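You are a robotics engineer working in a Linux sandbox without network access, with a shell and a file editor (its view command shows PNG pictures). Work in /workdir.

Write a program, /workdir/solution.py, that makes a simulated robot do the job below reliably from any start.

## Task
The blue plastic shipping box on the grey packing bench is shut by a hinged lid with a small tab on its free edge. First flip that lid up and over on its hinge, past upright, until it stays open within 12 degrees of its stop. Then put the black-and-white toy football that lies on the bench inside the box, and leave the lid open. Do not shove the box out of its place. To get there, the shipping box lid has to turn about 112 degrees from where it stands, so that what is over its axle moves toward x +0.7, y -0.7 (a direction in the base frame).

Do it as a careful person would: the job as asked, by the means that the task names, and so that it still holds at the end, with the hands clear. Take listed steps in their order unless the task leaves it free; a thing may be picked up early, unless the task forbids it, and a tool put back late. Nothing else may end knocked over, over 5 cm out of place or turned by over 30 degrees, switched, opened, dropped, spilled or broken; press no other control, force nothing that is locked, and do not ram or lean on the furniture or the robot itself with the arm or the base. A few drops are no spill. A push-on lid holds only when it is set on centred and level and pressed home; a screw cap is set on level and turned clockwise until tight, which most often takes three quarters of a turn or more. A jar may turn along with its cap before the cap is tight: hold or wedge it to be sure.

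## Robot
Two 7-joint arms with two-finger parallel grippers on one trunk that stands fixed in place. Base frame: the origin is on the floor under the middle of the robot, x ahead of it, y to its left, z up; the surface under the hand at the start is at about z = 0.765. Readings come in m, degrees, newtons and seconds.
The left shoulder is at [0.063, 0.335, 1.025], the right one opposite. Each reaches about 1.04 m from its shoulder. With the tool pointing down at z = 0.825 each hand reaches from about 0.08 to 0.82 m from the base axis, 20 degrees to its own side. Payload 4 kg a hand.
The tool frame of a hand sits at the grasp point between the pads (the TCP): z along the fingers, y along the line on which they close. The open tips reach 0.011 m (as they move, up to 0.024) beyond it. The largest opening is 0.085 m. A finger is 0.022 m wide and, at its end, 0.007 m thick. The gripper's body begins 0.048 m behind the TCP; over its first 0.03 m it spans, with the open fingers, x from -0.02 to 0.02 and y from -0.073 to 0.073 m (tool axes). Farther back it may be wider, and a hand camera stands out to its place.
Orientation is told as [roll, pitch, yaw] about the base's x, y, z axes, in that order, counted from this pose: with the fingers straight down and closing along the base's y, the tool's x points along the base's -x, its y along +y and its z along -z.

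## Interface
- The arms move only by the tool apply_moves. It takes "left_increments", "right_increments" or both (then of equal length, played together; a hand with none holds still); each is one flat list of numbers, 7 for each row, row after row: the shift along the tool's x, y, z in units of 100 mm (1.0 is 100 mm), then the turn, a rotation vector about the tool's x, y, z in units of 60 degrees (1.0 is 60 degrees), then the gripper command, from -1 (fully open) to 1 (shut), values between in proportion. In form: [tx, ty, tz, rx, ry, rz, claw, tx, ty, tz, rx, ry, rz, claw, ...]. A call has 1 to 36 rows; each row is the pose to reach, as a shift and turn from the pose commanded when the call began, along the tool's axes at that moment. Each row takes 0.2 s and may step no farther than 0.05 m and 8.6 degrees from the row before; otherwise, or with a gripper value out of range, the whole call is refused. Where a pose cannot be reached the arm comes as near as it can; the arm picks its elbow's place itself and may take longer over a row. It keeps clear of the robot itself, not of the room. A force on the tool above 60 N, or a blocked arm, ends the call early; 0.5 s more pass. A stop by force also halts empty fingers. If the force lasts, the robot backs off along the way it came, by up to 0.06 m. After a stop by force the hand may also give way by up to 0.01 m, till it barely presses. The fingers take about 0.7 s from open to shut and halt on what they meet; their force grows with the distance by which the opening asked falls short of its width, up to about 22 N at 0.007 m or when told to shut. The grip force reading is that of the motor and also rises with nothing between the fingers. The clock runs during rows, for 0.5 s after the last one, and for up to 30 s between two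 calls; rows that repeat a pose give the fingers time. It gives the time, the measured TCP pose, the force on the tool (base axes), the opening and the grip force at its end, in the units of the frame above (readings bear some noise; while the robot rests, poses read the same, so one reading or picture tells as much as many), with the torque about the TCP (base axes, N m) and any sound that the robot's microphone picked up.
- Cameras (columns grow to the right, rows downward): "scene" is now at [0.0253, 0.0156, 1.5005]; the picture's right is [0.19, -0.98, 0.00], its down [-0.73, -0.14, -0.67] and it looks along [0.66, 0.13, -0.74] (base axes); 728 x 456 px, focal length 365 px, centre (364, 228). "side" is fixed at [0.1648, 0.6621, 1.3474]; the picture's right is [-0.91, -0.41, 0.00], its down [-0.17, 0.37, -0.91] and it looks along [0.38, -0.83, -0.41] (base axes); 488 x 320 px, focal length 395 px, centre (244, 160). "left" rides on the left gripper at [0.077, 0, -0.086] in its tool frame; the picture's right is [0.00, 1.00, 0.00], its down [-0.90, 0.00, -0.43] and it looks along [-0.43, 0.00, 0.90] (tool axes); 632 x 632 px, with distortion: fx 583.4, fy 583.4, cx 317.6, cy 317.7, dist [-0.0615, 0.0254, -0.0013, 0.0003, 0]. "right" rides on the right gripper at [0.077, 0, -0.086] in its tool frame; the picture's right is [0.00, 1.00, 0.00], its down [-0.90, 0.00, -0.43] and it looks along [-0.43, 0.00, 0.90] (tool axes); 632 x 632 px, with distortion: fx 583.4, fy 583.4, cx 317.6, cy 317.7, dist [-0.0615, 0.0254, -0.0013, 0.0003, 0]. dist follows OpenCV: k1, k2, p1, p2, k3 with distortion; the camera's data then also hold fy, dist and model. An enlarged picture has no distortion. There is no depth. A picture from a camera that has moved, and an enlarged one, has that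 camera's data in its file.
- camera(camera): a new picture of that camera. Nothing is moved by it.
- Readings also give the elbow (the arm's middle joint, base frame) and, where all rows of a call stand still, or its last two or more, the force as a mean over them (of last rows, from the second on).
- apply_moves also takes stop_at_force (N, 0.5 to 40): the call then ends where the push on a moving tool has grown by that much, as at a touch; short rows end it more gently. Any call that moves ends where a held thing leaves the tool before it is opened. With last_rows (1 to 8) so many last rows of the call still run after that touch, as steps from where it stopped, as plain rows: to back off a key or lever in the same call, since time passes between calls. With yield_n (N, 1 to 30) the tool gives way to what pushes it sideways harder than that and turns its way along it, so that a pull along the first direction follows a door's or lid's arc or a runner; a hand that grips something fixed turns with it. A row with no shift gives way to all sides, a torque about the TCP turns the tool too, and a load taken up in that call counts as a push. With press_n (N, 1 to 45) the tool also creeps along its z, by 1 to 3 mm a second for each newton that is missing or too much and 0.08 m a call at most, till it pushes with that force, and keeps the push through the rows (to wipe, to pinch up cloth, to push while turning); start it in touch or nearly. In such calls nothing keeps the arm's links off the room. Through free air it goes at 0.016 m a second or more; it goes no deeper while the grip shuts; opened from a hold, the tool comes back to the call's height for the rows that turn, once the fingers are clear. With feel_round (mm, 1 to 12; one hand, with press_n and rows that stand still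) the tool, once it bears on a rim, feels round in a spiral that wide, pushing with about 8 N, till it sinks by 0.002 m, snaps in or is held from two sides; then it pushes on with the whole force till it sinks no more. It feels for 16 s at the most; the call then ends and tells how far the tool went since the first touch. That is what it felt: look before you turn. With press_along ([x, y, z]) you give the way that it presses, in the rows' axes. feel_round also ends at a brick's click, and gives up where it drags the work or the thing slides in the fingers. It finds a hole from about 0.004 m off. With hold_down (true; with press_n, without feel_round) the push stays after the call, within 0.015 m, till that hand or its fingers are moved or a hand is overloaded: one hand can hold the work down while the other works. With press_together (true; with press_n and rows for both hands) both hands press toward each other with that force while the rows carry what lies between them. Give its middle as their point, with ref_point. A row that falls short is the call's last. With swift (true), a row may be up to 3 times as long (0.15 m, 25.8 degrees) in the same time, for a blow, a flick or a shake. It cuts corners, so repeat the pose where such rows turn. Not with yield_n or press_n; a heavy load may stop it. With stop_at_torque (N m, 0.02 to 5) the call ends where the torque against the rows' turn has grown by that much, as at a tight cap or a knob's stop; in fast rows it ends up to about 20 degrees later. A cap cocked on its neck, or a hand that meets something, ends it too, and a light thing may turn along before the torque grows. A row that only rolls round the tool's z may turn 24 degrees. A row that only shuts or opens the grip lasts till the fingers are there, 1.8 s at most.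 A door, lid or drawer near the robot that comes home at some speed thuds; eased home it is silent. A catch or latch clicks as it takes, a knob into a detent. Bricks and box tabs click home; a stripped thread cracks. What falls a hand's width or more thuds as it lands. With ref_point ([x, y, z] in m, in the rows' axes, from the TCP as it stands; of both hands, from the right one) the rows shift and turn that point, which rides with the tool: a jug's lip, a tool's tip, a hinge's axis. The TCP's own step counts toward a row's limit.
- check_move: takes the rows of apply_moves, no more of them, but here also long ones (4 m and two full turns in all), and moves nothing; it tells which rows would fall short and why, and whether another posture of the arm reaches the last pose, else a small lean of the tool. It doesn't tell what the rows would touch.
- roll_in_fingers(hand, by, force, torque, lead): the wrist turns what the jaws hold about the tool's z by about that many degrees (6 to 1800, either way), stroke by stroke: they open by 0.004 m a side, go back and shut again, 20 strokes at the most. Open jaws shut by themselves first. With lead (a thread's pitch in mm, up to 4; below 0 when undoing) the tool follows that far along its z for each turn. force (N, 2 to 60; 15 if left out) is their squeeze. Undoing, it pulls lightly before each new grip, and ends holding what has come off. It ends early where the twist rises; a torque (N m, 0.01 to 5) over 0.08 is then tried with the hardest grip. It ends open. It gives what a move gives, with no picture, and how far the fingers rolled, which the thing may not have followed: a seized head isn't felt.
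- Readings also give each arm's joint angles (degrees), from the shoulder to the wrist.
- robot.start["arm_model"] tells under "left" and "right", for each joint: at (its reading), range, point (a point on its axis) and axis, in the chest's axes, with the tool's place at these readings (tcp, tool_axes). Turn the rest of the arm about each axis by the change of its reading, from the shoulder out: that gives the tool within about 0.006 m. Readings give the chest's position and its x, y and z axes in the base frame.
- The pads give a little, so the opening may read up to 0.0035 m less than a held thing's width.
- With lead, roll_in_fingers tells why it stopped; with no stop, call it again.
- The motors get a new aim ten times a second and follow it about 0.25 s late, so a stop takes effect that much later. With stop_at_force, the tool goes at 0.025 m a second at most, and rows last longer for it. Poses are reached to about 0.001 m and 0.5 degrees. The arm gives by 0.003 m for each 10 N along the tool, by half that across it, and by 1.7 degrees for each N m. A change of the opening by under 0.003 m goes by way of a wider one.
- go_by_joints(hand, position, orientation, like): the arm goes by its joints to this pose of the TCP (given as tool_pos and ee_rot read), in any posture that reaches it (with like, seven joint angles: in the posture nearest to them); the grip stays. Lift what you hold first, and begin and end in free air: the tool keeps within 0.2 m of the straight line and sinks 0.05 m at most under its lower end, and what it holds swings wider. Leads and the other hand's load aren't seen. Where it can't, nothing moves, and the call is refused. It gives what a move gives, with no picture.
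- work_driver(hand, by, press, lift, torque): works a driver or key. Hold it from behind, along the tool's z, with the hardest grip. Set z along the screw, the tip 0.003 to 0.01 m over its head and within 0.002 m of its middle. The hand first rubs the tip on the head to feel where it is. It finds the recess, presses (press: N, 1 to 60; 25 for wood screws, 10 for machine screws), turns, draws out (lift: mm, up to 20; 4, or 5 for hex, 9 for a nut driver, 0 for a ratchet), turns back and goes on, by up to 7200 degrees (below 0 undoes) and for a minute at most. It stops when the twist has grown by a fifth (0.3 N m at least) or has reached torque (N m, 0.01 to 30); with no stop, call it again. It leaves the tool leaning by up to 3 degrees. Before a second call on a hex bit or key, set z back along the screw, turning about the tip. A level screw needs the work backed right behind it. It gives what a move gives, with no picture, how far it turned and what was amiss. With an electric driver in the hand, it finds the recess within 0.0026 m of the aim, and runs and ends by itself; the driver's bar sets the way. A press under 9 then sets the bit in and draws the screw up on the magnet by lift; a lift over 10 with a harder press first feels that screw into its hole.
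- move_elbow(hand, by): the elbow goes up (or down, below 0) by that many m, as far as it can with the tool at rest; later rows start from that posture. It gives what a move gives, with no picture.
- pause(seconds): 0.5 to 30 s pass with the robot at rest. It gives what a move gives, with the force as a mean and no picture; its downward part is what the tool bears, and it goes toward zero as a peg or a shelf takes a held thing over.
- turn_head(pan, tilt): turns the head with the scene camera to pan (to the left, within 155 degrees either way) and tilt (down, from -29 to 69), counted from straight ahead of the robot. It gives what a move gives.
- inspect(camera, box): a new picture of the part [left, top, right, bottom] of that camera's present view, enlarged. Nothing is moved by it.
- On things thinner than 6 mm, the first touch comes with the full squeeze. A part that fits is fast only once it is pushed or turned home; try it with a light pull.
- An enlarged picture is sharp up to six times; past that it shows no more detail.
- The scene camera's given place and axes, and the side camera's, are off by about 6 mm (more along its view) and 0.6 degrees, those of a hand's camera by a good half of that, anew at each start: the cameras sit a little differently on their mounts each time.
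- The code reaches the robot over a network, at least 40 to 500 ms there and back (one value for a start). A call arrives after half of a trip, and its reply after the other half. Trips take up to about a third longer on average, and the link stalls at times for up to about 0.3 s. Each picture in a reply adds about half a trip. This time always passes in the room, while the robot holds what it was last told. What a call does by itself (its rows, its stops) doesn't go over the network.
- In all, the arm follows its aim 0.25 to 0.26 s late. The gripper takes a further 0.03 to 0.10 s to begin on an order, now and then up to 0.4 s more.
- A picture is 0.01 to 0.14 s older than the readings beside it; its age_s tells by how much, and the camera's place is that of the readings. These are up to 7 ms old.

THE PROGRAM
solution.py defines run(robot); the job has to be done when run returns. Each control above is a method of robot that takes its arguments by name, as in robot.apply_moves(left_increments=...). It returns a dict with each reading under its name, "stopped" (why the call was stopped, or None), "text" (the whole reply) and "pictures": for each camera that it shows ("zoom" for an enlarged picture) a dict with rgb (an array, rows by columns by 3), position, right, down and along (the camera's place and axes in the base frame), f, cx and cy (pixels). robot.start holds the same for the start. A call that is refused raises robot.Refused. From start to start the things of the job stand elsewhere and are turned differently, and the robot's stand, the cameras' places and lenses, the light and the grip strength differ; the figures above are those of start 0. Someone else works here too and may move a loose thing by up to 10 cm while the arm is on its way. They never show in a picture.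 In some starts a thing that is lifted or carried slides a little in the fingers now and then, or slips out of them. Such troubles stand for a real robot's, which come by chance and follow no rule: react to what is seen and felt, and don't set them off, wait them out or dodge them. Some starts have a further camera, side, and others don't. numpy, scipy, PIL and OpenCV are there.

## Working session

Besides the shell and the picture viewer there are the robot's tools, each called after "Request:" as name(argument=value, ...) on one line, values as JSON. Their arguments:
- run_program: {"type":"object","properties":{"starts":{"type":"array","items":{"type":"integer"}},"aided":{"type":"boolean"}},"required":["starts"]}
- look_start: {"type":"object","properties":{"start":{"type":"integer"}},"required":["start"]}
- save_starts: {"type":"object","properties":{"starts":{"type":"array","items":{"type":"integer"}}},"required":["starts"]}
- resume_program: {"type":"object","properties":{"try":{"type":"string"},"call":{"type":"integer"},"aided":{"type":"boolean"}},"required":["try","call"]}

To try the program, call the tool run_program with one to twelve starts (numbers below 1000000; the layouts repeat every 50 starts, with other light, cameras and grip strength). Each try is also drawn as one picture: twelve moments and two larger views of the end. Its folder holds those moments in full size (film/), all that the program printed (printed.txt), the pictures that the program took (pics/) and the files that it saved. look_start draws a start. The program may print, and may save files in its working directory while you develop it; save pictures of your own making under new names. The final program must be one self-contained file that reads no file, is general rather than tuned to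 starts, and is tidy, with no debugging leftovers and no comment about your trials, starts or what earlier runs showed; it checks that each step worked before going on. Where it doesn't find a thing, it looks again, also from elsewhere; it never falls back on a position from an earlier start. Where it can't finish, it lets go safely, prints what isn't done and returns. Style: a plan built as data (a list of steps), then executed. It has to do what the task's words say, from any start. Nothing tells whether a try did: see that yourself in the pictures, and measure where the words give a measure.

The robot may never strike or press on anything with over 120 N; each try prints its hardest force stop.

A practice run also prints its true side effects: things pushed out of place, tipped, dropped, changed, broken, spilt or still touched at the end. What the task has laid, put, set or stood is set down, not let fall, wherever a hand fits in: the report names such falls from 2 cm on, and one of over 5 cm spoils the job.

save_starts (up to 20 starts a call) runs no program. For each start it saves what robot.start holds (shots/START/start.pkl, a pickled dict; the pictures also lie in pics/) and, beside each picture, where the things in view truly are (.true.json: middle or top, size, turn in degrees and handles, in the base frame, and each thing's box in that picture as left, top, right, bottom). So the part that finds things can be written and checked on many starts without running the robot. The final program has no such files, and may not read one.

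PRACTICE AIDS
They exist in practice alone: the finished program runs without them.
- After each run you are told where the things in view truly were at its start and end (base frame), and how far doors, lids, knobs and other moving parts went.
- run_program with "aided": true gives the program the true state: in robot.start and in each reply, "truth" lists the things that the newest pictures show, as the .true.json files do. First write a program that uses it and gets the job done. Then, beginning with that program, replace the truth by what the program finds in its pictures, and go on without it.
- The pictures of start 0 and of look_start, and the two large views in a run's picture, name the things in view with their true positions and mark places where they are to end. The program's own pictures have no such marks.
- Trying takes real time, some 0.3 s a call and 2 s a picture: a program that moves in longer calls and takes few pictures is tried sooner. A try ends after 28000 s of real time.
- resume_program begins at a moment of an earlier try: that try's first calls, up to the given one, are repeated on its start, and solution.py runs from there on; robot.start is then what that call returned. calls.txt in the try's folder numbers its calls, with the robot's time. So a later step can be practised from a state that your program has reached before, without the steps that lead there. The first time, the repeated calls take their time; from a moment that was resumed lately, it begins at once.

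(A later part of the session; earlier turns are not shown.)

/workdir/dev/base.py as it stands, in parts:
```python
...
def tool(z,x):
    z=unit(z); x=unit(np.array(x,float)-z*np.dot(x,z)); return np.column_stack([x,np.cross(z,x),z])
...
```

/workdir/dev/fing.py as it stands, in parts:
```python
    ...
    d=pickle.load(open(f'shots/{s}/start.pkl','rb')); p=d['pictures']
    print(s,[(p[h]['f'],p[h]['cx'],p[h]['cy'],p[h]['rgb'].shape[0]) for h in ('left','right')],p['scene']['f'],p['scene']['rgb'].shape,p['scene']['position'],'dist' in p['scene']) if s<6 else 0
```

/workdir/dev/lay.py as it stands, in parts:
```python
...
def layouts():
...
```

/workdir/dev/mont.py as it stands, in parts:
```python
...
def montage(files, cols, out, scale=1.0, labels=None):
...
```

```bash
cd /workdir; cat > dev/part1.py <<'E'
"""Open the hinged lid of the blue shipping box, then put the toy football inside."""
from dataclasses import dataclass, replace
from itertools import product
from typing import Callable, Optional

import cv2
import numpy as np
from scipy.ndimage import map_coordinates
from scipy.optimize import minimize
from scipy.spatial.transform import Rotation

# Lengths are in metres and angles in degrees.
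UP = np.array([0.0, 0.0, 1.0])
BENCH_Z = 0.765
BENCH_AREA = ((0.20, 1.00), (-0.70, 0.70))
BALL_RADIUS = 0.0275

# The box's axes: along its hinge, toward its tab, up; the origin is under its middle.
# The lid's axes: along the hinge, from the hinge to the tab, out of its top.
BOX_HALF = (0.100, 0.075)
BOX_HEIGHT = 0.085
WALL = 0.004
HINGE = np.array([0.0, -0.079, 0.087])
LID_EDGE, TAB_END, TAB_HALF = 0.156, 0.174, 0.030
LID_UNDER, LID_TOP = -0.001, 0.003
LID_PLATE = ((-BOX_HALF[0], 0.006, LID_UNDER), (BOX_HALF[0], LID_EDGE, LID_TOP))
LID_TAB = ((-TAB_HALF, LID_EDGE, LID_UNDER), (TAB_HALF, TAB_END, LID_TOP))
KNUCKLES = [((x - 0.015, -0.003, -0.003), (x + 0.015, 0.003, 0.003)) for x in (-0.06, 0.06)]
LID_STOP = 112.0

FULL_OPENING = 0.085
PAD_HALF, PAD_THICK, PAD_LENGTH = 0.011, 0.007, 0.0375
FINGERS_DOWN = np.diag([-1.0, 1.0, -1.0])


# ---------------------------------------------------------------- geometry

def unit(v):
    return v / np.linalg.norm(v, axis=-1, keepdims=True)


def turn(axis, degrees):
    return Rotation.from_rotvec(np.asarray(axis, float) * degrees, degrees=True).as_matrix()


def corners(low, high):
    return np.array(list(product(*zip(low, high))))


def tip_reach(opening):
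    """How far the fingertips reach beyond the TCP; they swing on links as they close."""
    return np.sqrt(0.0572 ** 2 - (opening / 2 - 0.0053) ** 2) - 0.0325


@dataclass(frozen=True, eq=False)
class Pose:
    p: np.ndarray
    R: np.ndarray

    def world(self, points):
        return np.asarray(points) @ self.R.T + self.p

    def local(self, points):
        return (np.asarray(points) - self.p) @ self.R

    def moved(self, shift):
        return Pose(self.p + shift, self.R)

    def back(self, distance):
        return self.moved(-distance * self.R[:, 2])


@dataclass(frozen=True)
class Box:
    x: float
    y: float
    yaw: float
    lid: float

    @property
    def frame(self):
        return Pose(np.array([self.x, self.y, BENCH_Z]), turn(UP, self.yaw))

    @property
    def lid_frame(self):
        frame = self.frame
        return Pose(frame.world(HINGE), frame.R @ turn((1, 0, 0), self.lid))

    def convex_parts(self):
        (a, b), c = BOX_HALF, 0.004
        body = np.vstack([corners((-a, c - b, 0), (a, b - c, BOX_HEIGHT)),
                          corners((c - a, -b, 0), (a - c, b, BOX_HEIGHT))])
        lid = self.lid_frame
        return [self.frame.world(body)] + [lid.world(corners(*part))
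                                           for part in (LID_PLATE, LID_TAB, *KNUCKLES)]


# ---------------------------------------------------------------- pictures

class View:
    """An undistorted picture with its camera and, for a hand camera, the fingers masked out."""

    def __init__(self, picture, tool=None, opening=None):
        self.K = np.array([[picture["f"], 0, picture["cx"] - 0.5],
                           [0, picture.get("fy", picture["f"]), picture["cy"] - 0.5], [0, 0, 1]])
        rgb = np.ascontiguousarray(picture["rgb"])
        if picture.get("dist") is not None:
            rgb = cv2.undistort(rgb, self.K, np.asarray(picture["dist"], float))
        self.rgb = rgb.astype(np.float32)
        self.grey = self.rgb.mean(axis=2)
        axes = np.column_stack([picture[name] for name in ("right", "down", "along")])
        self.camera = Pose(np.array(picture["position"], float), axes)
        self.tool, self.opening = tool, opening
        red, green, blue = np.log(cv2.GaussianBlur(self.rgb, (0, 0), 0.8) + 4).transpose(2, 0, 1)
        self.blue = np.clip((blue - red - 0.13) / 0.14, 0, 1) * np.clip((blue - green) / 0.06, 0, 1)
        self.clear = np.ones(self.grey.shape, np.float32)

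    def project(self, points):
        q = self.camera.local(points) @ self.K.T
        return q[..., :2] / np.maximum(q[..., 2:], 0.01)

    def on_plane(self, pixel, z):
        ray = self.camera.R @ np.linalg.solve(self.K, [*pixel, 1.0])
        return self.camera.p + ray * (z - self.camera.p[2]) / min(ray[2], -1e-3)

    def pixels_per_metre(self, point):
        return self.K[0, 0] / max(self.camera.local(point)[2], 0.05)

    def sample(self, image, points, outside=0.0):
        uv = self.project(points)
        return map_coordinates(image, [uv[..., 1], uv[..., 0]], order=1, cval=outside)

    def silhouette(self, parts):
        mask = np.zeros(self.grey.shape, np.uint8)
        for part in parts:
            hull = cv2.convexHull(np.round(self.project(part) * 16).astype(np.int32))
            cv2.fillConvexPoly(mask, hull, 1, cv2.LINE_8, 4)
        return mask

    def correct(self, mount_error):
        """Apply the hand camera's mounting error and mask what the fingers hide."""
        self.camera = self.camera.moved(self.tool.R @ mount_error)
        tip, inner = tip_reach(self.opening), self.opening / 2 - 0.001
        fingers = [np.vstack([corners((-0.012, inner, tip - 0.04), (0.012, inner + 0.009, tip + 0.001)),
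                              corners((-0.014, inner, tip - 0.05), (0.014, inner + 0.04, tip - 0.04)),
                              corners((-0.010, inner, tip - 0.04), (0.010, inner + 0.016, tip - 0.008))])
                   * (1, side, 1) for side in (1, -1)]
        self.clear = 1 - self.silhouette([self.tool.world(f) for f in fingers]).astype(np.float32)
        return self


def measure_mount_error(view):
    """The hand camera's offset (tool axes) that lays the dark pads' outlines onto the picture."""
    tip, inner = tip_reach(view.opening), view.opening / 2
    shade = np.log(cv2.GaussianBlur(view.grey, (0, 0), 1.0) + 8)
    edges = []
    for side in (1, -1):
        y, near, far = side * inner, tip - 0.005, tip - PAD_LENGTH + 0.006
        edges += [((-0.007, y, tip), (0.007, y, tip), (0, 0, 0.0008), 1),
                  ((-PAD_HALF, y, near), (-PAD_HALF, y, far), (-0.001, 0, 0), 1),
                  ((PAD_HALF, y + side * 0.001, tip - 0.0005), (PAD_HALF, y + side * 0.006, tip - 0.0005), (0, 0, 0.0005), 1)]
    along = np.linspace(0, 1, 14)[:, None]
    points = np.vstack([np.add(a, along * np.subtract(b, a)) for a, b, _, _ in edges])
    outward = np.repeat([edge[2] for edge in edges], len(along), axis=0)
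    best, contrast = np.zeros(3), 0.0
    for step, count in ((0.0006, 15), (0.0002, 4)):
        offsets = best + step * np.array(list(product(range(-count, count + 1), repeat=3)))
        seen = points - offsets[:, None]
        steps = (view.sample(shade, view.tool.world(seen + outward))
                 - view.sample(shade, view.tool.world(seen - outward)))
        scores = np.tanh(steps / 0.8).mean(axis=1)
        best, contrast = offsets[scores.argmax()], scores.max()
    return best, contrast


def box_cost(views, box):
    parts = box.convex_parts()
    return sum(cv2.mean(view.clear * (1 - 2 * view.blue), view.silhouette(parts))[0] * view.silhouette(parts).sum() for view in views)


def fit_box(views, guess, lid_free=False, spread=0.01):
    """The box near a guess whose silhouette best covers the blue in the views."""
    gains = [view.clear * (1 - 2 * view.blue) for view in views]
    scale = np.array([spread, spread, 500 * spread, 800 * spread])

    def box_at(q):
        q = np.append(q, 0)[:4] * scale
        return Box(guess.x + q[0], guess.y + q[1], guess.yaw + q[2], guess.lid + q[3])

    def cost(q):
        parts = box_at(q).convex_parts()
        return sum(float(np.vdot(gain, view.silhouette(parts))) for view, gain in zip(views, gains))

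    q = np.zeros(4 if lid_free else 3)
    for size in (1.0, 0.3):
        simplex = q + size * np.vstack([np.zeros(len(q)), np.eye(len(q))])
        result = minimize(cost, q, method="Nelder-Mead",
                          options=dict(initial_simplex=simplex, xatol=0.01, fatol=2, maxfev=250))
        q = result.x
    return box_at(q), result.fun


def box_agreement(view, box, slack):
    """The share of the box's outline at which blue ends within the slack (m) of where it should."""
    mask = view.silhouette(box.convex_parts())
    reach = max(2.0, slack * view.pixels_per_metre(box.frame.world(BOX_HEIGHT * UP)))
    shares = []
    for side, is_blue in ((mask, True), (1 - mask, False)):
        depth = cv2.distanceTransform(side, cv2.DIST_L2, 3)
        band = (depth > reach) & (depth < reach + 3) & (view.clear > 0)
        shares.append(np.mean((view.blue[band] > 0.5) == is_blue) if band.sum() > 50 else 0.0)
    return min(shares)


def on_bench(point):
    return all(low < value < high for value, (low, high) in zip(point, BENCH_AREA))


def search_box(view, lids=(0.0,)):
    """The best fit of the box to any blue patch of a fitting size, or None."""
    patches = cv2.morphologyEx((view.blue > 0.5).astype(np.uint8), cv2.MORPH_OPEN, np.ones((3, 3)))
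    _, _, stats, middles = cv2.connectedComponentsWithStats(patches)
    gain, found = view.clear * (1 - 2 * view.blue), []
    for area, middle in zip(stats[1:, cv2.CC_STAT_AREA], middles[1:]):
        centre = view.on_plane(middle, BENCH_Z + 0.05)
        if not on_bench(centre) or area / view.pixels_per_metre(centre) ** 2 < 0.012:
            continue
        shifts = (0, -0.04, 0.04)
        for half_turn in (0, 180):
            guesses = [Box(centre[0] + dx, centre[1] + dy, half_turn + yaw, lid)
                       for dx, dy, yaw, lid in product(shifts, shifts, range(0, 180, 20), lids)]
            guess = min(guesses, key=lambda b: np.vdot(gain, view.silhouette(b.convex_parts())))
            found.append(fit_box([view], guess, lid_free=guess.lid > 0))
    scored = [(box_agreement(view, box, 0.006), box) for box, _ in found]
    agreement, box = max(scored, key=lambda s: s[0], default=(0, None))
    return box if agreement > 0.7 else None


def orient_box(views, box):
    """Refit a shut box both ways round: its tab and hinge knuckles tell front from back."""
    fits = [fit_box(views, replace(box, yaw=box.yaw + flip), spread=0.005) for flip in (0, 180)]
    return fits


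def football_templates(count=1200):
    """Surface normals on the near side of the ball, and its pattern there in many orientations."""
    k = np.arange(160) + 0.5
    polar, around = np.radians(70) * np.sqrt(k / len(k)), k * np.pi * (3 - np.sqrt(5))
    normals = np.column_stack([np.sin(polar) * np.cos(around), np.sin(polar) * np.sin(around), np.cos(polar)])
    g = (1 + np.sqrt(5)) / 2
    symmetry = lambda v: unit(np.array([np.roll(np.multiply(v, (1, s, t)), r)
                                        for s in (1, -1) for t in (1, -1) for r in range(3)]))
    pentagons = symmetry((0, 1, g))
    hexagons = np.vstack([symmetry((0, g, 1 / g)), unit(corners((-1, -1, -1), (1, 1, 1)))])
    turned = np.einsum("rij,nj->rni", Rotation.random(count, random_state=0).as_matrix(), normals)
    whiteness = (turned @ hexagons.T).max(axis=2) * 1.0265 - (turned @ pentagons.T).max(axis=2)
    patterns = np.tanh(whiteness / 0.04)
    return normals, unit(patterns - patterns.mean(axis=1, keepdims=True)).astype(np.float32)


BALL_NORMALS, BALL_PATTERNS = football_templates()


def ball_match(view, grey, centres):
    """How well a football at each of these centres explains the picture (1 is perfect)."""
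    toward = unit(view.camera.p - centres)
    across = unit(np.cross(view.camera.R[:, 1], toward))
    axes = np.stack([across, np.cross(toward, across), toward], axis=1)
    values = view.sample(grey, centres[:, None] + BALL_RADIUS * BALL_NORMALS @ axes, outside=np.nan)
    mean, spread = values.mean(axis=1), values.std(axis=1)
    bold = spread > 0.2 * mean + 4
    scores = np.zeros(len(centres))
    scores[bold] = (unit(values[bold] - mean[bold, None]) @ BALL_PATTERNS.T).max(axis=1)
    return scores


def find_ball(view, area, z):
    """The centre of the football at height z within an (x, y) area, or None."""
    (x0, x1), (y0, y1) = area
    grid = np.array(list(product(np.arange(x0, x1, 0.005), np.arange(y0, y1, 0.005), [z])))
    blur = 0.0018 * view.pixels_per_metre(grid.mean(axis=0))
    grey = cv2.GaussianBlur(view.grey, (0, 0), max(0.4, blur - 0.4))
    scores = np.concatenate([ball_match(view, grey, part) for part in np.array_split(grid, 20)])
    steps = 0.001 * np.arange(-4, 5)
    fine = (grid[np.argsort(-scores)[:12], None] + np.array(list(product(steps, steps, [0])))).reshape(-1, 3)
    scores = ball_match(view, grey, fine)
    return fine[scores.argmax()], scores.max()
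E
cat > dev/t_cal.py <<'E'
import sys; sys.path.insert(0,'dev')
from part1 import *; from lay import *
import time
def tool_of(d,h): return Pose(np.array(d[h+'_tool_pos']),Rotation.from_euler('xyz',d[h+'_ee_rot'],degrees=True).as_matrix()@FINGERS_DOWN)
E_=[];O=[]
for s,L in layouts().items():
    d=pickle.load(open(f'shots/{s}/start.pkl','rb'))
    tb=Box(L['c'][0],L['c'][1],np.degrees(np.arctan2(L['f'][1],L['f'][0]))-90,0)
    for h in ('left','right'):
        v=View(d['pictures'][h],tool_of(d,h),d[h+'_opening']); t=time.time()
        e,c=measure_mount_error(v); O.append(e); line=f'{s:2d} {h:5s} off {np.round(e*1000,1)} c {c:.2f} {time.time()-t:.1f}s'
        v.correct(np.zeros(3)); vis=(v.silhouette(tb.convex_parts())*v.clear).sum()/v.pixels_per_metre(L['c'])**2
        if vis>0.028:
            b0,_=fit_box([v],tb); v.correct(e); b,_=fit_box([v],tb)
            er=[(b.x-tb.x)*1000,(b.y-tb.y)*1000,b.yaw-tb.yaw]; E_.append([(b0.x-tb.x)*1000,(b0.y-tb.y)*1000]+er)
            line+=f' vis {vis:.3f} err {np.round(E_[-1],1)} agr {box_agreement(v,b,0.002):.2f}'
        print(line)
print(np.mean(O,0)*1000,np.std(O,0)*1000); print(np.mean(E_,0),np.std(E_,0))
E
python3 dev/t_cal.py
```

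```text
 0 left  off [ 1.2 -2.8  2.4] c 0.40 0.7s vis 0.038 err [4.1 1.9 1.6 0.2 0.7] agr 0.83
 0 right off [-4.   1.8 -2.2] c 0.54 0.5s
 1 left  off [-1.  -0.4  0.4] c 0.47 0.5s vis 0.035 err [ 4.4 -5.2  5.3 -5.6  0.1] agr 0.84
 1 right off [-0.6 -3.8  3.8] c 0.45 0.6s
 2 left  off [ 1.2 -3.6  4.4] c 0.54 0.5s vis 0.038 err [8.  7.3 4.  4.5 0.2] agr 0.75
 2 right off [4.8 2.8 1. ] c 0.44 0.5s
 3 left  off [-7.8  0.   4.6] c 0.33 0.7s vis 0.038 err [ 6.2 -6.   9.8 -6.   0.2] agr 0.86
 3 right off [ 1.4 -1.  -6.8] c 0.39 0.6s
 4 left  off [ 2.4  1.4 -4.6] c 0.53 0.5s
 4 right off [ 3.4  0.  -5.2] c 0.46 0.5s vis 0.028 err [ 4.8 -0.1  6.5  0.1  0.5] agr 1.00
 5 left  off [-9.8 -4.4  2.2] c 0.50 0.6s vis 0.035 err [-3.2  1.1  6.8 -3.1  0.2] agr 0.70
 5 right off [-0.8  0.6 -1.2] c 0.48 0.5s vis 0.031 err [ 1.8  3.7  3.1  4.3 -0.3] agr 0.86
 6 left  off [ 3.4  0.  -8.2] c 0.45 0.5s vis 0.039 err [ 4.7  5.   4.1  1.5 -0.5] agr 0.46
 6 right off [2.2 1.  0.6] c 0.45 0.7s vis 0.031 err [ 1.3  1.4 -1.   2.3  0.4] agr 0.94
 7 left  off [ 0. -2. -2.] c 0.38 0.5s vis 0.038 err [0.9 2.7 2.4 0.4 0.2] agr 0.94
 7 right off [-1.2  0.   1.4] c 0.51 0.5s
 8 left  off [ 3.2 -9.4 -2. ] c 0.40 0.6s
 8 right off [ 5.4  0.2 -0.8] c 0.45 0.6s
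 9 left  off [-0.8 -1.2  5.2] c 0.41 0.5s vis 0.033 err [ 6.8 -2.3  3.9 -2.4 -0.4] agr 0.98
 9 right off [ 0.6  1.8 -2.4] c 0.35 0.6s
10 left  off [-2.2 -1.2 -0.6] c 0.53 0.5s vis 0.035 err [-0.6  1.4  1.6  0.1  0.4] agr 0.98
10 right off [ 0.4  3.  -4.4] c 0.50 0.5s
11 left  off [-0.8  1.4  2. ] c 0.48 0.6s vis 0.032 err [ 0.1 -6.   1.  -4.2  0.3] agr 0.88
11 right off [ 0.4 -0.8  2.4] c 0.44 0.6s vis 0.036 err [1.  4.2 0.5 3.  0.8] agr 0.82
12 left  off [-1.  -0.4  4.6] c 0.43 0.7s vis 0.035 err [ 6.6 -4.3  5.7 -3.4  0.8] agr 0.66
12 right off [ 1.2 -0.2  1.2] c 0.48 0.6s
13 left  off [ 4.2 -1.2 -7. ] c 0.51 0.7s vis 0.038 err [ 2.8  4.7  4.1  2.2 -0.4] agr 0.91
13 right off [ 4.  -1.6 -4. ] c 0.40 0.7s
14 left  off [ 0.4 -2.4  4.8] c 0.50 0.9s vis 0.031 err [ 8.1  2.3  3.8 -0.1  0.1] agr 1.00
14 right off [ 2.4 -2.2 -6. ] c 0.47 0.7s
15 left  off [-1.8  3.  -3.8] c 0.56 0.7s vis 0.038 err [ 0.2 -2.5  3.4 -0.3  0.2] agr 0.90
15 right off [-1.4 -1.6  3.8] c 0.44 0.8s vis 0.029 err [ 8.8  6.1  8.5  3.2 -0.6] agr 0.98
16 left  off [-6.2  2.6  4.8] c 0.58 0.8s vis 0.039 err [-3.4 -6.6 -0.2 -3.3 -0.6] agr 0.96
16 right off [ 4.4 -1.  -4.6] c 0.48 0.8s
17 left  off [1.4 1.2 7. ] c 0.42 0.6s vis 0.038 err [ 8.5 -3.   0.8 -1.4  1.7] agr 0.72
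17 right off [ 3.6  1.2 -9.8] c 0.45 0.6s
18 left  off [ 1.8  0.4 -4.4] c 0.52 0.6s vis 0.039 err [ 0.8  1.7  0.4  2.6 -1.2] agr 0.55
18 right off [ 4.  -1.4 -8.8] c 0.50 0.5s
19 left  off [-4.6 -1.2  5. ] c 0.44 0.6s vis 0.034 err [-1.2  2.2  0.9  2.   0.3] agr 0.84
19 right off [-1.4  4.2  3. ] c 0.49 0.6s
20 left  off [-3.8  1.   6.6] c 0.39 0.6s vis 0.032 err [ 7.4 -9.1  6.4 -6.4  1.1] agr 0.49
20 right off [-2.4  3.2 -2.8] c 0.43 0.6s vis 0.030 err [-4.4 -1.  -0.2  2.2 -0.9] agr 0.77
21 left  off [-2.  -0.4 -3.4] c 0.51 0.6s vis 0.040 err [ 6.8  0.   9.7 -1.5  7.1] agr 0.06
21 right off [ 0.8 -2.4 -0.4] c 0.53 0.6s
22 left  off [-0.8  0.6 -4.4] c 0.50 0.6s vis 0.035 err [ 2.3 -2.5  4.  -2.   0.6] agr 0.75
22 right off [-5.4  0.4 -5.4] c 0.46 0.8s vis 0.032 err [-3.9  5.   3.7  5.8  0.5] agr 0.91
23 left  off [-3.8  0.6 -2.8] c 0.47 0.6s vis 0.036 err [-3.6 -2.1  1.4 -2.  -0.6] agr 0.88
23 right off [ 3.8  2.6 -5.8] c 0.50 0.5s
24 left  off [-2.   1.6 -1.2] c 0.52 0.6s
24 right off [-0.8  0.  -2.4] c 0.53 0.5s
25 left  off [-3.   4.8 -1. ] c 0.45 0.5s vis 0.035 err [ 1.1 -9.4  4.2 -4.4 -0.4] agr 0.70
25 right off [-0.6  2.2 -1. ] c 0.52 0.5s vis 0.032 err [ 2.9 -2.2  3.8  0.3 -0.2] agr 0.87
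26 left  off [ 3.   5.2 -3.4] c 0.52 0.6s vis 0.035 err [ 2.3 -7.5  1.6 -2.5 -0.5] agr 0.68
26 right off [-2.6  2.  -1. ] c 0.46 0.5s
27 left  off [ 0.4  1.  -2.6] c 0.50 0.5s vis 0.032 err [-0.4 -2.4  0.3 -2.  -0.5] agr 0.90
27 right off [-3.   0.   2.4] c 0.47 0.8s vis 0.037 err [-1.6  1.8 -1.1  1.8 -1. ] agr 0.40
28 left  off [ 1.  -1.  -7.8] c 0.53 0.5s vis 0.036 err [-2.3  0.6 -0.2 -0.4 -0.5] agr 0.92
28 right off [ 3.  -1.  -6.2] c 0.41 0.6s
29 left  off [ 0.4  1.2 -7. ] c 0.52 0.6s vis 0.040 err [-5.   2.3 -3.2  2.   0.5] agr 0.64
29 right off [-3.4  1.8  1.2] c 0.53 0.5s
[-0.15333333  0.10333333 -1.21      ] [3.13355318 2.35159284 4.18878264]
[ 2.02485484 -0.46514047  2.98131906 -0.3511374   0.23241217] [4.01896327 4.26493506 3.0053567  3.02417961 1.3148222 ]
```

```bash
cd /workdir; cat > dev/ov.py <<'E'
import numpy as np, cv2
def overlay(v,box,zoom=2,pad=15,blue=True):
    m=v.silhouette(box.convex_parts()); ys,xs=np.nonzero(m)
    x0,x1,y0,y1=max(0,xs.min()-pad),xs.max()+pad,max(0,ys.min()-pad),ys.max()+pad
    ims=[]
    for src in ([v.rgb,np.dstack([v.blue*255*(0.4+0.6*v.clear)]*3)] if blue else [v.rgb]):
        im=cv2.resize(src[y0:y1,x0:x1].clip(0,255).astype(np.uint8),None,fx=zoom,fy=zoom,interpolation=cv2.INTER_LINEAR).copy()
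        mm=cv2.resize(m[y0:y1,x0:x1],None,fx=zoom,fy=zoom,interpolation=cv2.INTER_NEAREST)
        cs,_=cv2.findContours(mm,cv2.RETR_EXTERNAL,cv2.CHAIN_APPROX_NONE); cv2.drawContours(im,cs,-1,(255,0,0),1)
        ims.append(im)
    return np.vstack(ims)[...,::-1].copy()
E
cat > dev/t2.py <<'E'
import sys; sys.path.insert(0,'dev')
from part1 import *; from lay import *; from ov import *; from mont import montage
def tool_of(d,h): return Pose(np.array(d[h+'_tool_pos']),Rotation.from_euler('xyz',d[h+'_ee_rot'],degrees=True).as_matrix()@FINGERS_DOWN)
LL=layouts(); out=[]
for s,h in [(21,'left'),(6,'left'),(20,'left')]:
    L=LL[s]; d=pickle.load(open(f'shots/{s}/start.pkl','rb'))
    tb=Box(L['c'][0],L['c'][1],np.degrees(np.arctan2(L['f'][1],L['f'][0]))-90,0)
    v=View(d['pictures'][h],tool_of(d,h),d[h+'_opening']); e,c=measure_mount_error(v); v.correct(e); b,_=fit_box([v],tb)
    out.append(overlay(v,b,zoom=2))
montage(out,3,'dev/m1.png',0.9)
E
python3 dev/t2.py
```

```text
(no output)
```

View /workdir/dev/m1.png

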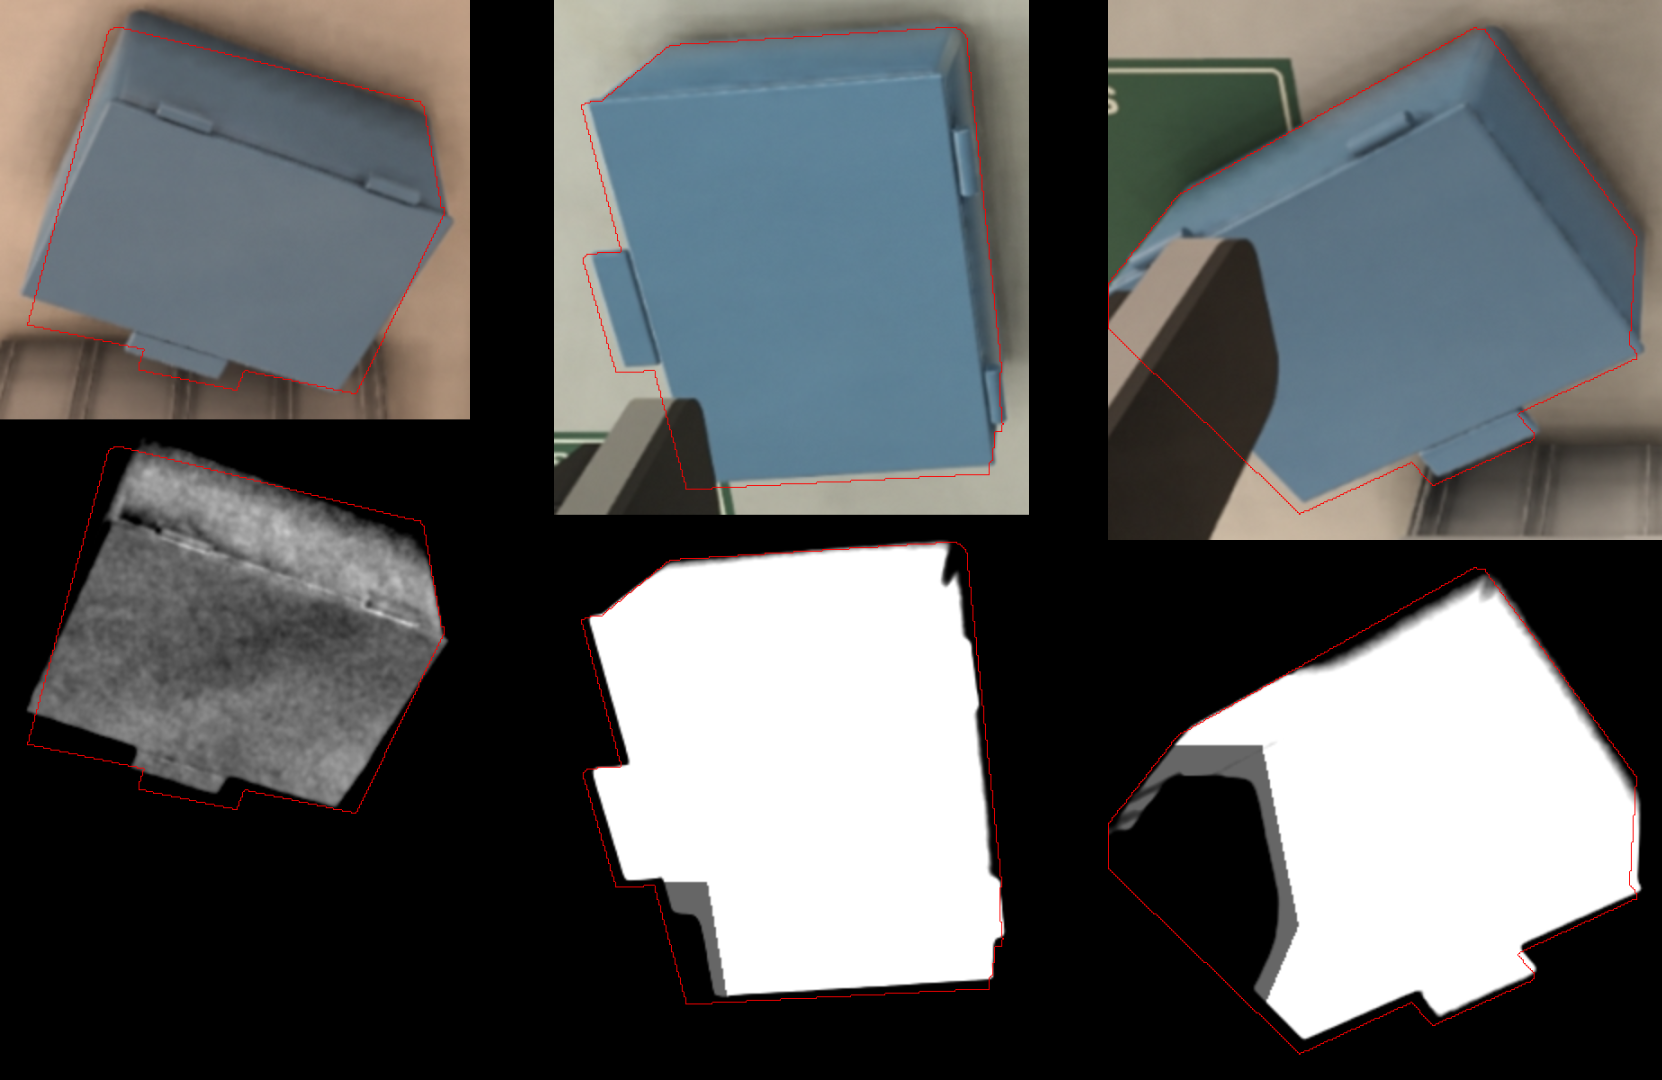

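```bash
cd /workdir; python3 - <<'E'
s=open('dev/part1.py').read()
a=s.index('        red, green, blue = np.log(cv2.Gauss'); b=s.index('    def project(self, points):')
s=s[:a]+'''        red, green, blue = np.log(cv2.GaussianBlur(self.rgb, (0, 0), 0.8) + 4).transpose(2, 0, 1)
        self.chroma = np.dstack([blue - red, blue - green])
        self.clear = np.ones(self.grey.shape, np.float32)
        self.blue = None

'''+s[b:]
a=s.index('    def correct(self, mount_error):')
s=s[:a]+'''    def mark_blue(self, box=None):
        """Mark the box's colour: that seen where the box is expected, else the bench's plus blue."""
        inside = self.chroma[self.silhouette(box.convex_parts()) * self.clear > 0] if box else ()
        if len(inside) > 100:
            colour = np.median(inside[inside[:, 0] >= np.median(inside[:, 0])], axis=0)
        else:
            bench = grid_over(BENCH_AREA, 0.02, BENCH_Z)
            colour = BOX_OVER_BENCH + [np.nanmedian(self.sample(channel, bench, np.nan))
                                       for channel in self.chroma.transpose(2, 0, 1)]
        self.blue = np.clip((self.chroma - colour + (0.33, 0.26)) / (0.14, 0.10), 0, 1).prod(axis=2)
        return self

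'''+s[a:]
s=s.replace('LID_STOP = 112.0\n','LID_STOP = 112.0\nBOX_OVER_BENCH = np.array([0.52, 0.22])  # log(blue / red) and log(blue / green)\n')
s=s.replace('def tip_reach(','''def grid_over(area, step, z):
    return np.array(list(product(*(np.arange(low, high, step) for low, high in area), [z])))


def tip_reach(''')
a=s.index('def box_cost('); b=s.index('def football_templates')
s=s[:a]+'''def outline_offsets(view, box, reach):
    """Points on the box's outline: how far outside each the blue ends (pixels), how it moves
    outward with x, y, yaw and lid angle, and how sharp such an edge is."""
    parts = box.convex_parts()
    shape = view.silhouette(parts).astype(np.float32)
    blends, normals, weights, first = [], [], [], 0
    vertices = np.vstack(parts)
    for part in parts:
        pixels = view.project(part)
        hull = cv2.convexHull(pixels.astype(np.float32), returnPoints=False).ravel()
        for i, j in zip(hull, np.roll(hull, -1)):
            count = int(np.linalg.norm(part[j] - part[i]) / 0.003)
            along = pixels[j] - pixels[i]
            normal = np.array([along[1], -along[0]]) / (np.linalg.norm(along) + 1e-9)
            for t in (np.arange(count) + 0.5) / max(count, 1):
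                blends.append((first + i, first + j, t))
                normals.append(normal)
                weights.append(0.15 if min(part[i, 2], part[j, 2]) < BENCH_Z + 0.01 else 1.0)
        first += len(part)
    i, j, t = np.transpose(blends)
    i, j, normals = i.astype(int), j.astype(int), np.array(normals)

    def outline(of):
        v = np.vstack(of.convex_parts())
        return view.project(v[i] + t[:, None] * (v[j] - v[i]))

    def profile(image, pixels, steps):
        uv = pixels[:, None] + normals[:, None] * steps[:, None]
        return map_coordinates(image, [uv[..., 1], uv[..., 0]], order=1)

    pixels, scale = outline(box), view.pixels_per_metre(vertices.mean(axis=0))
    half = max(3, round(reach * scale))
    steps = np.arange(-half, half + 1.0)
    usable = (profile(shape, pixels, np.array([2.0]))[:, 0] < 0.5) & (profile(view.clear, pixels, steps).min(axis=1) > 0.9)
    offsets = (profile(view.blue, pixels, steps) - profile(shape, pixels, steps)).sum(axis=1) + 0.5
    slopes = np.column_stack([((outline(box.nudged(step)) - pixels) * normals).sum(axis=1)
                              for step in np.eye(4)])
    return offsets[usable] / scale, slopes[usable] / scale, np.array(weights)[usable] * (scale / 2000) ** 2


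def fit_box(views, box, lid_free=False, reaches=(0.02, 0.02, 0.012, 0.012, 0.007, 0.007, 0.004, 0.004, 0.004)):
    """The box near a guess whose outline best follows the edge of the blue in the views."""
    free = 4 if lid_free else 3
    for reach in reaches:
        offsets, slopes, weights = map(np.concatenate, zip(*(outline_offsets(v, box, reach) for v in views)))
        if len(offsets) < 10:
            break
        slopes, step = slopes[:, :free], np.zeros(free)
        for _ in range(4):
            w = weights / weights.mean() / (1 + ((offsets - slopes @ step) / (0.3 * reach)) ** 2)
            step = np.linalg.solve((slopes.T * w) @ slopes + 1e-6 * np.eye(free), (slopes.T * w) @ offsets)
        box = box.nudged(np.append(step, 0)[:4])
    return box


def agreement(view, box, slack):
    """The share of the box's visible outline at which the blue ends within the slack."""
    offsets, _, weights = outline_offsets(view, box, 2.5 * slack)
    return np.average(np.abs(offsets) < slack, weights=weights) if len(offsets) >= 10 else 0.0


def uncovered(view, box):
    """Pixels inside the box's silhouette that are not blue, less those that are."""
    return float(np.vdot(view.clear * (1 - 2 * view.blue), view.silhouette(box.convex_parts())))


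def on_bench(point):
    return all(low < value < high for value, (low, high) in zip(point, BENCH_AREA))


def search_box(view, lids=(0.0,)):
    """The best fit of the box to any blue patch of a fitting size, or None."""
    patches = cv2.morphologyEx((view.mark_blue().blue > 0.5).astype(np.uint8), cv2.MORPH_OPEN, np.ones((3, 3)))
    _, _, stats, middles = cv2.connectedComponentsWithStats(patches)
    found = []
    for area, middle in zip(stats[1:, cv2.CC_STAT_AREA], middles[1:]):
        centre = view.on_plane(middle, BENCH_Z + 0.05)
        if not on_bench(centre) or area / view.pixels_per_metre(centre) ** 2 < 0.012:
            continue
        shifts = (0, -0.03, 0.03)
        for half_turn in (0, 180):
            guesses = [Box(centre[0] + dx, centre[1] + dy, half_turn + yaw, lid)
                       for dx, dy, yaw, lid in product(shifts, shifts, range(0, 180, 20), lids)]
            guess = min(guesses, key=lambda b: uncovered(view, b))
            found.append(fit_box([view], guess, lid_free=guess.lid > 0))
    return sorted([(agreement(view, box, 0.005), uncovered(view, box), box) for box in found], key=lambda s: -s[0])


'''+s[b:]
s=s.replace('''    def convex_parts(self):''','''    def nudged(self, step):
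        """Changed by a step in x, y, yaw and lid angle, of which a unit moves an edge by about 1 mm."""
        return Box(*(np.array([self.x, self.y, self.yaw, self.lid]) + step * np.array([0.001, 0.001, 0.5, 0.4])))

    def convex_parts(self):''')
open('dev/part1.py','w').write(s)
s=open('dev/t_cal.py').read()
s=s.replace("b0,_=fit_box([v],tb); v.correct(e); b,_=fit_box([v],tb)","v.mark_blue(tb); b0=fit_box([v],tb); v.correct(e); v.mark_blue(tb); b=fit_box([v],tb)").replace('box_agreement','agreement').replace("        print(line)","            print(line)")
open('dev/t_cal.py','w').write(s)
E
python3 dev/t_cal.py
cat > dev/t_scene.py <<'E'
import sys; sys.path.insert(0,'dev')
from part1 import *; from lay import *
import time
for s,L in layouts().items():
    d=pickle.load(open(f'shots/{s}/start.pkl','rb'))
    tb=Box(L['c'][0],L['c'][1],np.degrees(np.arctan2(L['f'][1],L['f'][0]))-90,0)
    v=View(d['pictures']['scene']); t=time.time(); F=search_box(v); t1=time.time()-t
    p,sc=find_ball(v,BENCH_AREA,BENCH_Z+BALL_RADIUS)
    print(s,f'{t1:.1f}s',[(round(float(a),2),int(u),int((b.x-tb.x)*1000),int((b.y-tb.y)*1000),int((b.yaw-tb.yaw+180)%360-180)) for a,u,b in F[:3]],'ball',np.round((p-L['ball'])*1000)[:2],round(sc,2),f'{time.time()-t-t1:.1f}s')
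E
python3 dev/t_scene.py
```

```text
 0 left  off [ 1.2 -2.8  2.4] c 0.40 0.7s vis 0.038 err [ 3.2  1.9  0.1 -0.7  0.1] agr 0.87
 1 left  off [-1.  -0.4  0.4] c 0.47 0.8s vis 0.035 err [-0.4  1.1  0.3  0.8  0.2] agr 0.87
 2 left  off [ 1.2 -3.6  4.4] c 0.54 0.8s vis 0.038 err [6.3 8.  0.6 4.4 0.6] agr 0.78
 3 left  off [-7.8  0.   4.6] c 0.33 0.8s vis 0.038 err [ 7.5 -6.6 10.4 -6.4  0.1] agr 0.97
 4 right off [ 3.4  0.  -5.2] c 0.46 0.5s vis 0.028 err [ 3.2 -2.8  4.7 -0.6  0.9] agr 1.00
 5 left  off [-9.8 -4.4  2.2] c 0.50 0.7s vis 0.035 err [-7.2  3.   1.8 -4.3 -0.2] agr 0.78
 5 right off [-0.8  0.6 -1.2] c 0.48 1.0s vis 0.031 err [-3.   1.5 -1.1  2.6  0.1] agr 0.89
 6 left  off [ 3.4  0.  -8.2] c 0.45 0.8s vis 0.039 err [-3.5  9.3 -0.3  5.3  0.1] agr 0.66
 6 right off [2.2 1.  0.6] c 0.45 0.9s vis 0.031 err [-1.7  1.2 -4.4  2.  -0.1] agr 0.88
 7 left  off [ 0. -2. -2.] c 0.38 0.8s vis 0.038 err [-1.1  4.6  1.   2.  -0.4] agr 0.84
 9 left  off [-0.8 -1.2  5.2] c 0.41 0.8s vis 0.033 err [ 7.9 -3.2  3.2 -3.   0.5] agr 0.94
10 left  off [-2.2 -1.2 -0.6] c 0.53 0.6s vis 0.035 err [-1.2  2.   1.4  0.8  0.5] agr 0.98
11 left  off [-0.8  1.4  2. ] c 0.48 0.8s vis 0.032 err [-0.3 -3.3 -0.4 -1.7  0.3] agr 0.83
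11 right off [ 0.4 -0.8  2.4] c 0.44 1.0s vis 0.036 err [ 0.9  2.3 -0.4  1.   0.2] agr 0.93
12 left  off [-1.  -0.4  4.6] c 0.43 0.7s vis 0.035 err [ 3.9 -1.4 -0.7 -0.2  1. ] agr 0.79
13 left  off [ 4.2 -1.2 -7. ] c 0.51 0.7s vis 0.038 err [-1.   7.   3.2  3.7 -0.7] agr 0.84
14 left  off [ 0.4 -2.4  4.8] c 0.50 0.7s vis 0.031 err [7.5 3.2 3.2 0.9 0.7] agr 1.00
15 left  off [-1.8  3.  -3.8] c 0.56 0.9s vis 0.038 err [-3.6 -3.3  1.8 -0.4 -0.1] agr 0.88
15 right off [-1.4 -1.6  3.8] c 0.44 0.7s vis 0.029 err [ 8.6  5.6  6.8  2.8 -0.9] agr 0.93
16 left  off [-6.2  2.6  4.8] c 0.58 0.8s vis 0.039 err [-3.7 -6.8 -2.5 -2.9 -0.4] agr 0.89
17 left  off [1.4 1.2 7. ] c 0.42 0.8s vis 0.038 err [ 7.8 -4.4 -1.9 -2.3  0.5] agr 0.84
18 left  off [ 1.8  0.4 -4.4] c 0.52 0.7s vis 0.039 err [-5.4  1.7 -2.7  2.4  0.4] agr 0.82
19 left  off [-4.6 -1.2  5. ] c 0.44 0.7s vis 0.034 err [-4.2  4.8 -5.2  5.3  0.4] agr 0.71
20 left  off [-3.8  1.   6.6] c 0.39 0.7s vis 0.032 err [ 3.3 -4.8  0.3 -2.   0. ] agr 0.85
20 right off [-2.4  3.2 -2.8] c 0.43 0.7s vis 0.030 err [-10.5  -4.8  -4.5   0.1   0.3] agr 0.84
21 left  off [-2.  -0.4 -3.4] c 0.51 0.7s vis 0.040 err [-4.3  0.4  2.   0.2  0.2] agr 0.89
22 left  off [-0.8  0.6 -4.4] c 0.50 0.9s vis 0.035 err [-0.1 -0.1  3.6 -0.6  0.7] agr 0.86
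22 right off [-5.4  0.4 -5.4] c 0.46 0.7s vis 0.032 err [-4.2  4.4  3.1  5.5  0.8] agr 0.87
23 left  off [-3.8  0.6 -2.8] c 0.47 0.8s vis 0.036 err [-8.2  1.  -1.2  0.9 -0.2] agr 0.73
25 left  off [-3.   4.8 -1. ] c 0.45 0.7s vis 0.035 err [-1.5 -7.3  2.4 -2.8 -0.3] agr 0.78
25 right off [-0.6  2.2 -1. ] c 0.52 0.7s vis 0.032 err [-0.9 -1.9  0.4  0.3  0.4] agr 0.84
26 left  off [ 3.   5.2 -3.4] c 0.52 0.7s vis 0.035 err [-3.3 -5.3 -2.5 -0.9 -0.4] agr 0.70
27 left  off [ 0.4  1.  -2.6] c 0.50 0.9s vis 0.032 err [-2.3 -1.8 -0.9 -1.2 -1. ] agr 0.85
27 right off [-3.   0.   2.4] c 0.47 0.7s vis 0.037 err [-7.9  1.  -7.7  0.4  1.1] agr 0.86
28 left  off [ 1.  -1.  -7.8] c 0.53 0.7s vis 0.036 err [-2.7  1.9 -2.   0.1 -1. ] agr 0.69
29 left  off [ 0.4  1.2 -7. ] c 0.52 0.6s vis 0.040 err [-12.8   2.3  -5.6   2.4  -0. ] agr 0.77
[-0.15333333  0.10333333 -1.21      ] [3.13355318 2.35159284 4.18878264]
[-0.96772982  0.28356763  0.17283939  0.38122801  0.1258156 ] [5.23043198 4.17274148 3.48926702 2.65443142 0.52903827]
0 0.3s [(0.86, -5640, -9, 6, 0), (0.71, -5446, -9, 6, 179)] ball [-12.  10.] 0.88 0.6s
1 0.3s [(0.97, -4490, 4, 10, 0), (0.63, -4332, 6, 7, -179)] ball [7. 6.] 0.95 0.6s
2 0.3s [(0.98, -4273, 2, 5, 0), (0.79, -4002, 2, 7, 179)] ball [5. 5.] 0.92 0.5s
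3 0.2s [(0.98, -3817, 12, 0, 0), (0.57, -3564, 11, 1, 179)] ball [ 5. -8.] 0.91 0.5s
4 0.2s [(0.98, -2602, -6, -6, 0), (0.84, -2576, -3, -6, -179)] ball [ -6. -11.] 0.91 0.5s
5 0.2s [(0.88, -3990, -7, 4, 1), (0.56, -3760, -7, 2, -179)] ball [-3.  8.] 0.88 0.5s
6 0.3s [(0.97, -6295, 1, 8, 0), (0.78, -5928, 1, 9, 179)] ball [1. 7.] 0.87 0.5s
7 0.3s [(0.98, -6467, -2, -8, 0), (0.84, -6245, -3, -9, 179)] ball [ -1. -13.] 0.92 0.5s
8 0.2s [(0.78, -1921, -9, -9, -1), (0.67, -1851, -9, -11, 178)] ball [-4.  4.] 0.92 0.5s
9 0.5s [(0.91, -3321, 13, 4, 0), (0.71, -3210, 13, 5, -178), (0.35, 571, 231, -741, -167)] ball [6. 2.] 0.94 0.5s
10 0.2s [(0.96, -3917, 7, 5, 0), (0.87, -3836, 5, 5, 179)] ball [7. 6.] 0.8 0.5s
11 0.2s [(1.0, -7606, 8, 0, 0), (0.85, -7269, 5, 0, 179)] ball [11. -7.] 0.9 0.6s
12 0.3s [(0.87, -4833, -7, -11, 0), (0.58, -4758, -4, -15, -179)] ball [ -1. -11.] 0.95 0.5s
13 0.5s [(0.97, -4647, 5, 0, 0), (0.61, -4362, 5, 0, 179), (0.41, 962, 152, -656, -119)] ball [ 1. -3.] 0.92 0.5s
14 0.2s [(0.96, -3131, -6, 2, 1), (0.86, -3056, -7, 1, -178)] ball [-4. -1.] 0.94 0.5s
15 0.3s [(0.98, -4322, 8, 6, 0), (0.81, -4024, 8, 7, 179)] ball [8. 5.] 0.94 0.5s
16 0.3s [(0.99, -5386, -7, -9, 0), (0.82, -5269, -6, -9, -179)] ball [-12. -11.] 0.94 0.5s
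17 0.3s [(0.91, -6020, -15, 5, 0), (0.68, -5991, -12, 10, -178)] ball [-8.  2.] 0.94 0.8s
18 0.6s [(0.8, -3986, -15, 1, 0), (0.57, -3764, -14, 0, -179), (0.35, 1151, 299, -797, 31)] ball [-13.   4.] 0.6 0.8s
19 0.3s [(0.89, -3790, -10, -4, 0), (0.56, -3696, -9, -8, -179)] ball [-7. -3.] 0.94 0.8s
20 0.3s [(0.94, -3463, -1, 3, 0), (0.7, -3384, 0, 4, 179)] ball [-2.  3.] 0.94 0.8s
21 0.3s [(0.99, -4917, 28, 14, 0), (0.71, -4777, 30, 12, -179)] ball [28.  2.] 0.93 0.7s
22 0.3s [(0.97, -5962, 0, -2, 0), (0.78, -5697, 1, -2, -179)] ball [ 4. -6.] 0.91 0.5s
23 0.5s [(0.98, -3463, -6, 8, 0), (0.8, -3309, -8, 8, -179), (0.31, 979, 258, -593, -63)] ball [-5.  7.] 0.91 0.6s
24 0.3s [(0.94, -4506, -3, -14, 0), (0.84, -4373, -3, -15, 178)] ball [ -5. -16.] 0.9 0.5s
25 0.3s [(0.94, -3984, -15, -4, 0), (0.76, -3830, -16, -7, -179)] ball [-16.  -7.] 0.88 0.5s
26 0.5s [(0.9, -4440, -13, -7, 0), (0.74, -4348, -14, -6, -178), (0.32, 641, 384, -788, -97)] ball [-6. -4.] 0.93 0.5s
27 0.3s [(0.86, -4694, -12, 1, 1), (0.65, -4713, -8, -1, -179)] ball [-4.  3.] 0.89 0.5s
28 0.5s [(0.98, -4629, -12, 0, 0), (0.72, -4613, -9, 2, -179), (0.51, 403, 386, -863, 145)] ball [-3. -2.] 0.93 0.5s
29 0.3s [(0.78, -3779, -11, -2, 0), (0.54, -3701, -8, -5, -179)] ball [-467.  358.] 0.56 0.6s
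```

```bash
cd /workdir; cat > dev/t3.py <<'E'
import sys; sys.path.insert(0,'dev')
from part1 import *; from lay import *; from mont import montage
def tool_of(d,h): return Pose(np.array(d[h+'_tool_pos']),Rotation.from_euler('xyz',d[h+'_ee_rot'],degrees=True).as_matrix()@FINGERS_DOWN)
out=[]
for s,h in [(3,'left'),(27,'right'),(9,'right')]:
    d=pickle.load(open(f'shots/{s}/start.pkl','rb'))
    v=View(d['pictures'][h],tool_of(d,h),d[h+'_opening']); e,c=measure_mount_error(v); v.correct(e)
    im=cv2.resize((255*(v.rgb/255)**0.6).astype(np.uint8),None,fx=2,fy=2,interpolation=cv2.INTER_CUBIC)
    tip=tip_reach(v.opening); w=v.opening/2
    for sd in (1,-1):
        for P in [[(0.011,sd*w,tip),(-0.011,sd*w,tip),(-0.011,sd*w,tip-0.0375),(0.011,sd*w,tip-0.0375)],[(0.011,sd*w,tip),(0.011,sd*(w+0.007),tip),(0.011,sd*(w+0.007),tip-0.0375),(0.011,sd*w,tip-0.0375)]]:
            cv2.polylines(im,[np.round((v.project(v.tool.world(P))+0.5)*2-0.5).astype(np.int32)],True,(255,0,0),1)
    out.append(np.vstack([im[740:,:400],im[740:,-400:]])[...,::-1].copy())
montage(out,3,'dev/m1.png',1)
E
python3 dev/t3.py
```

```text
(no output)
```

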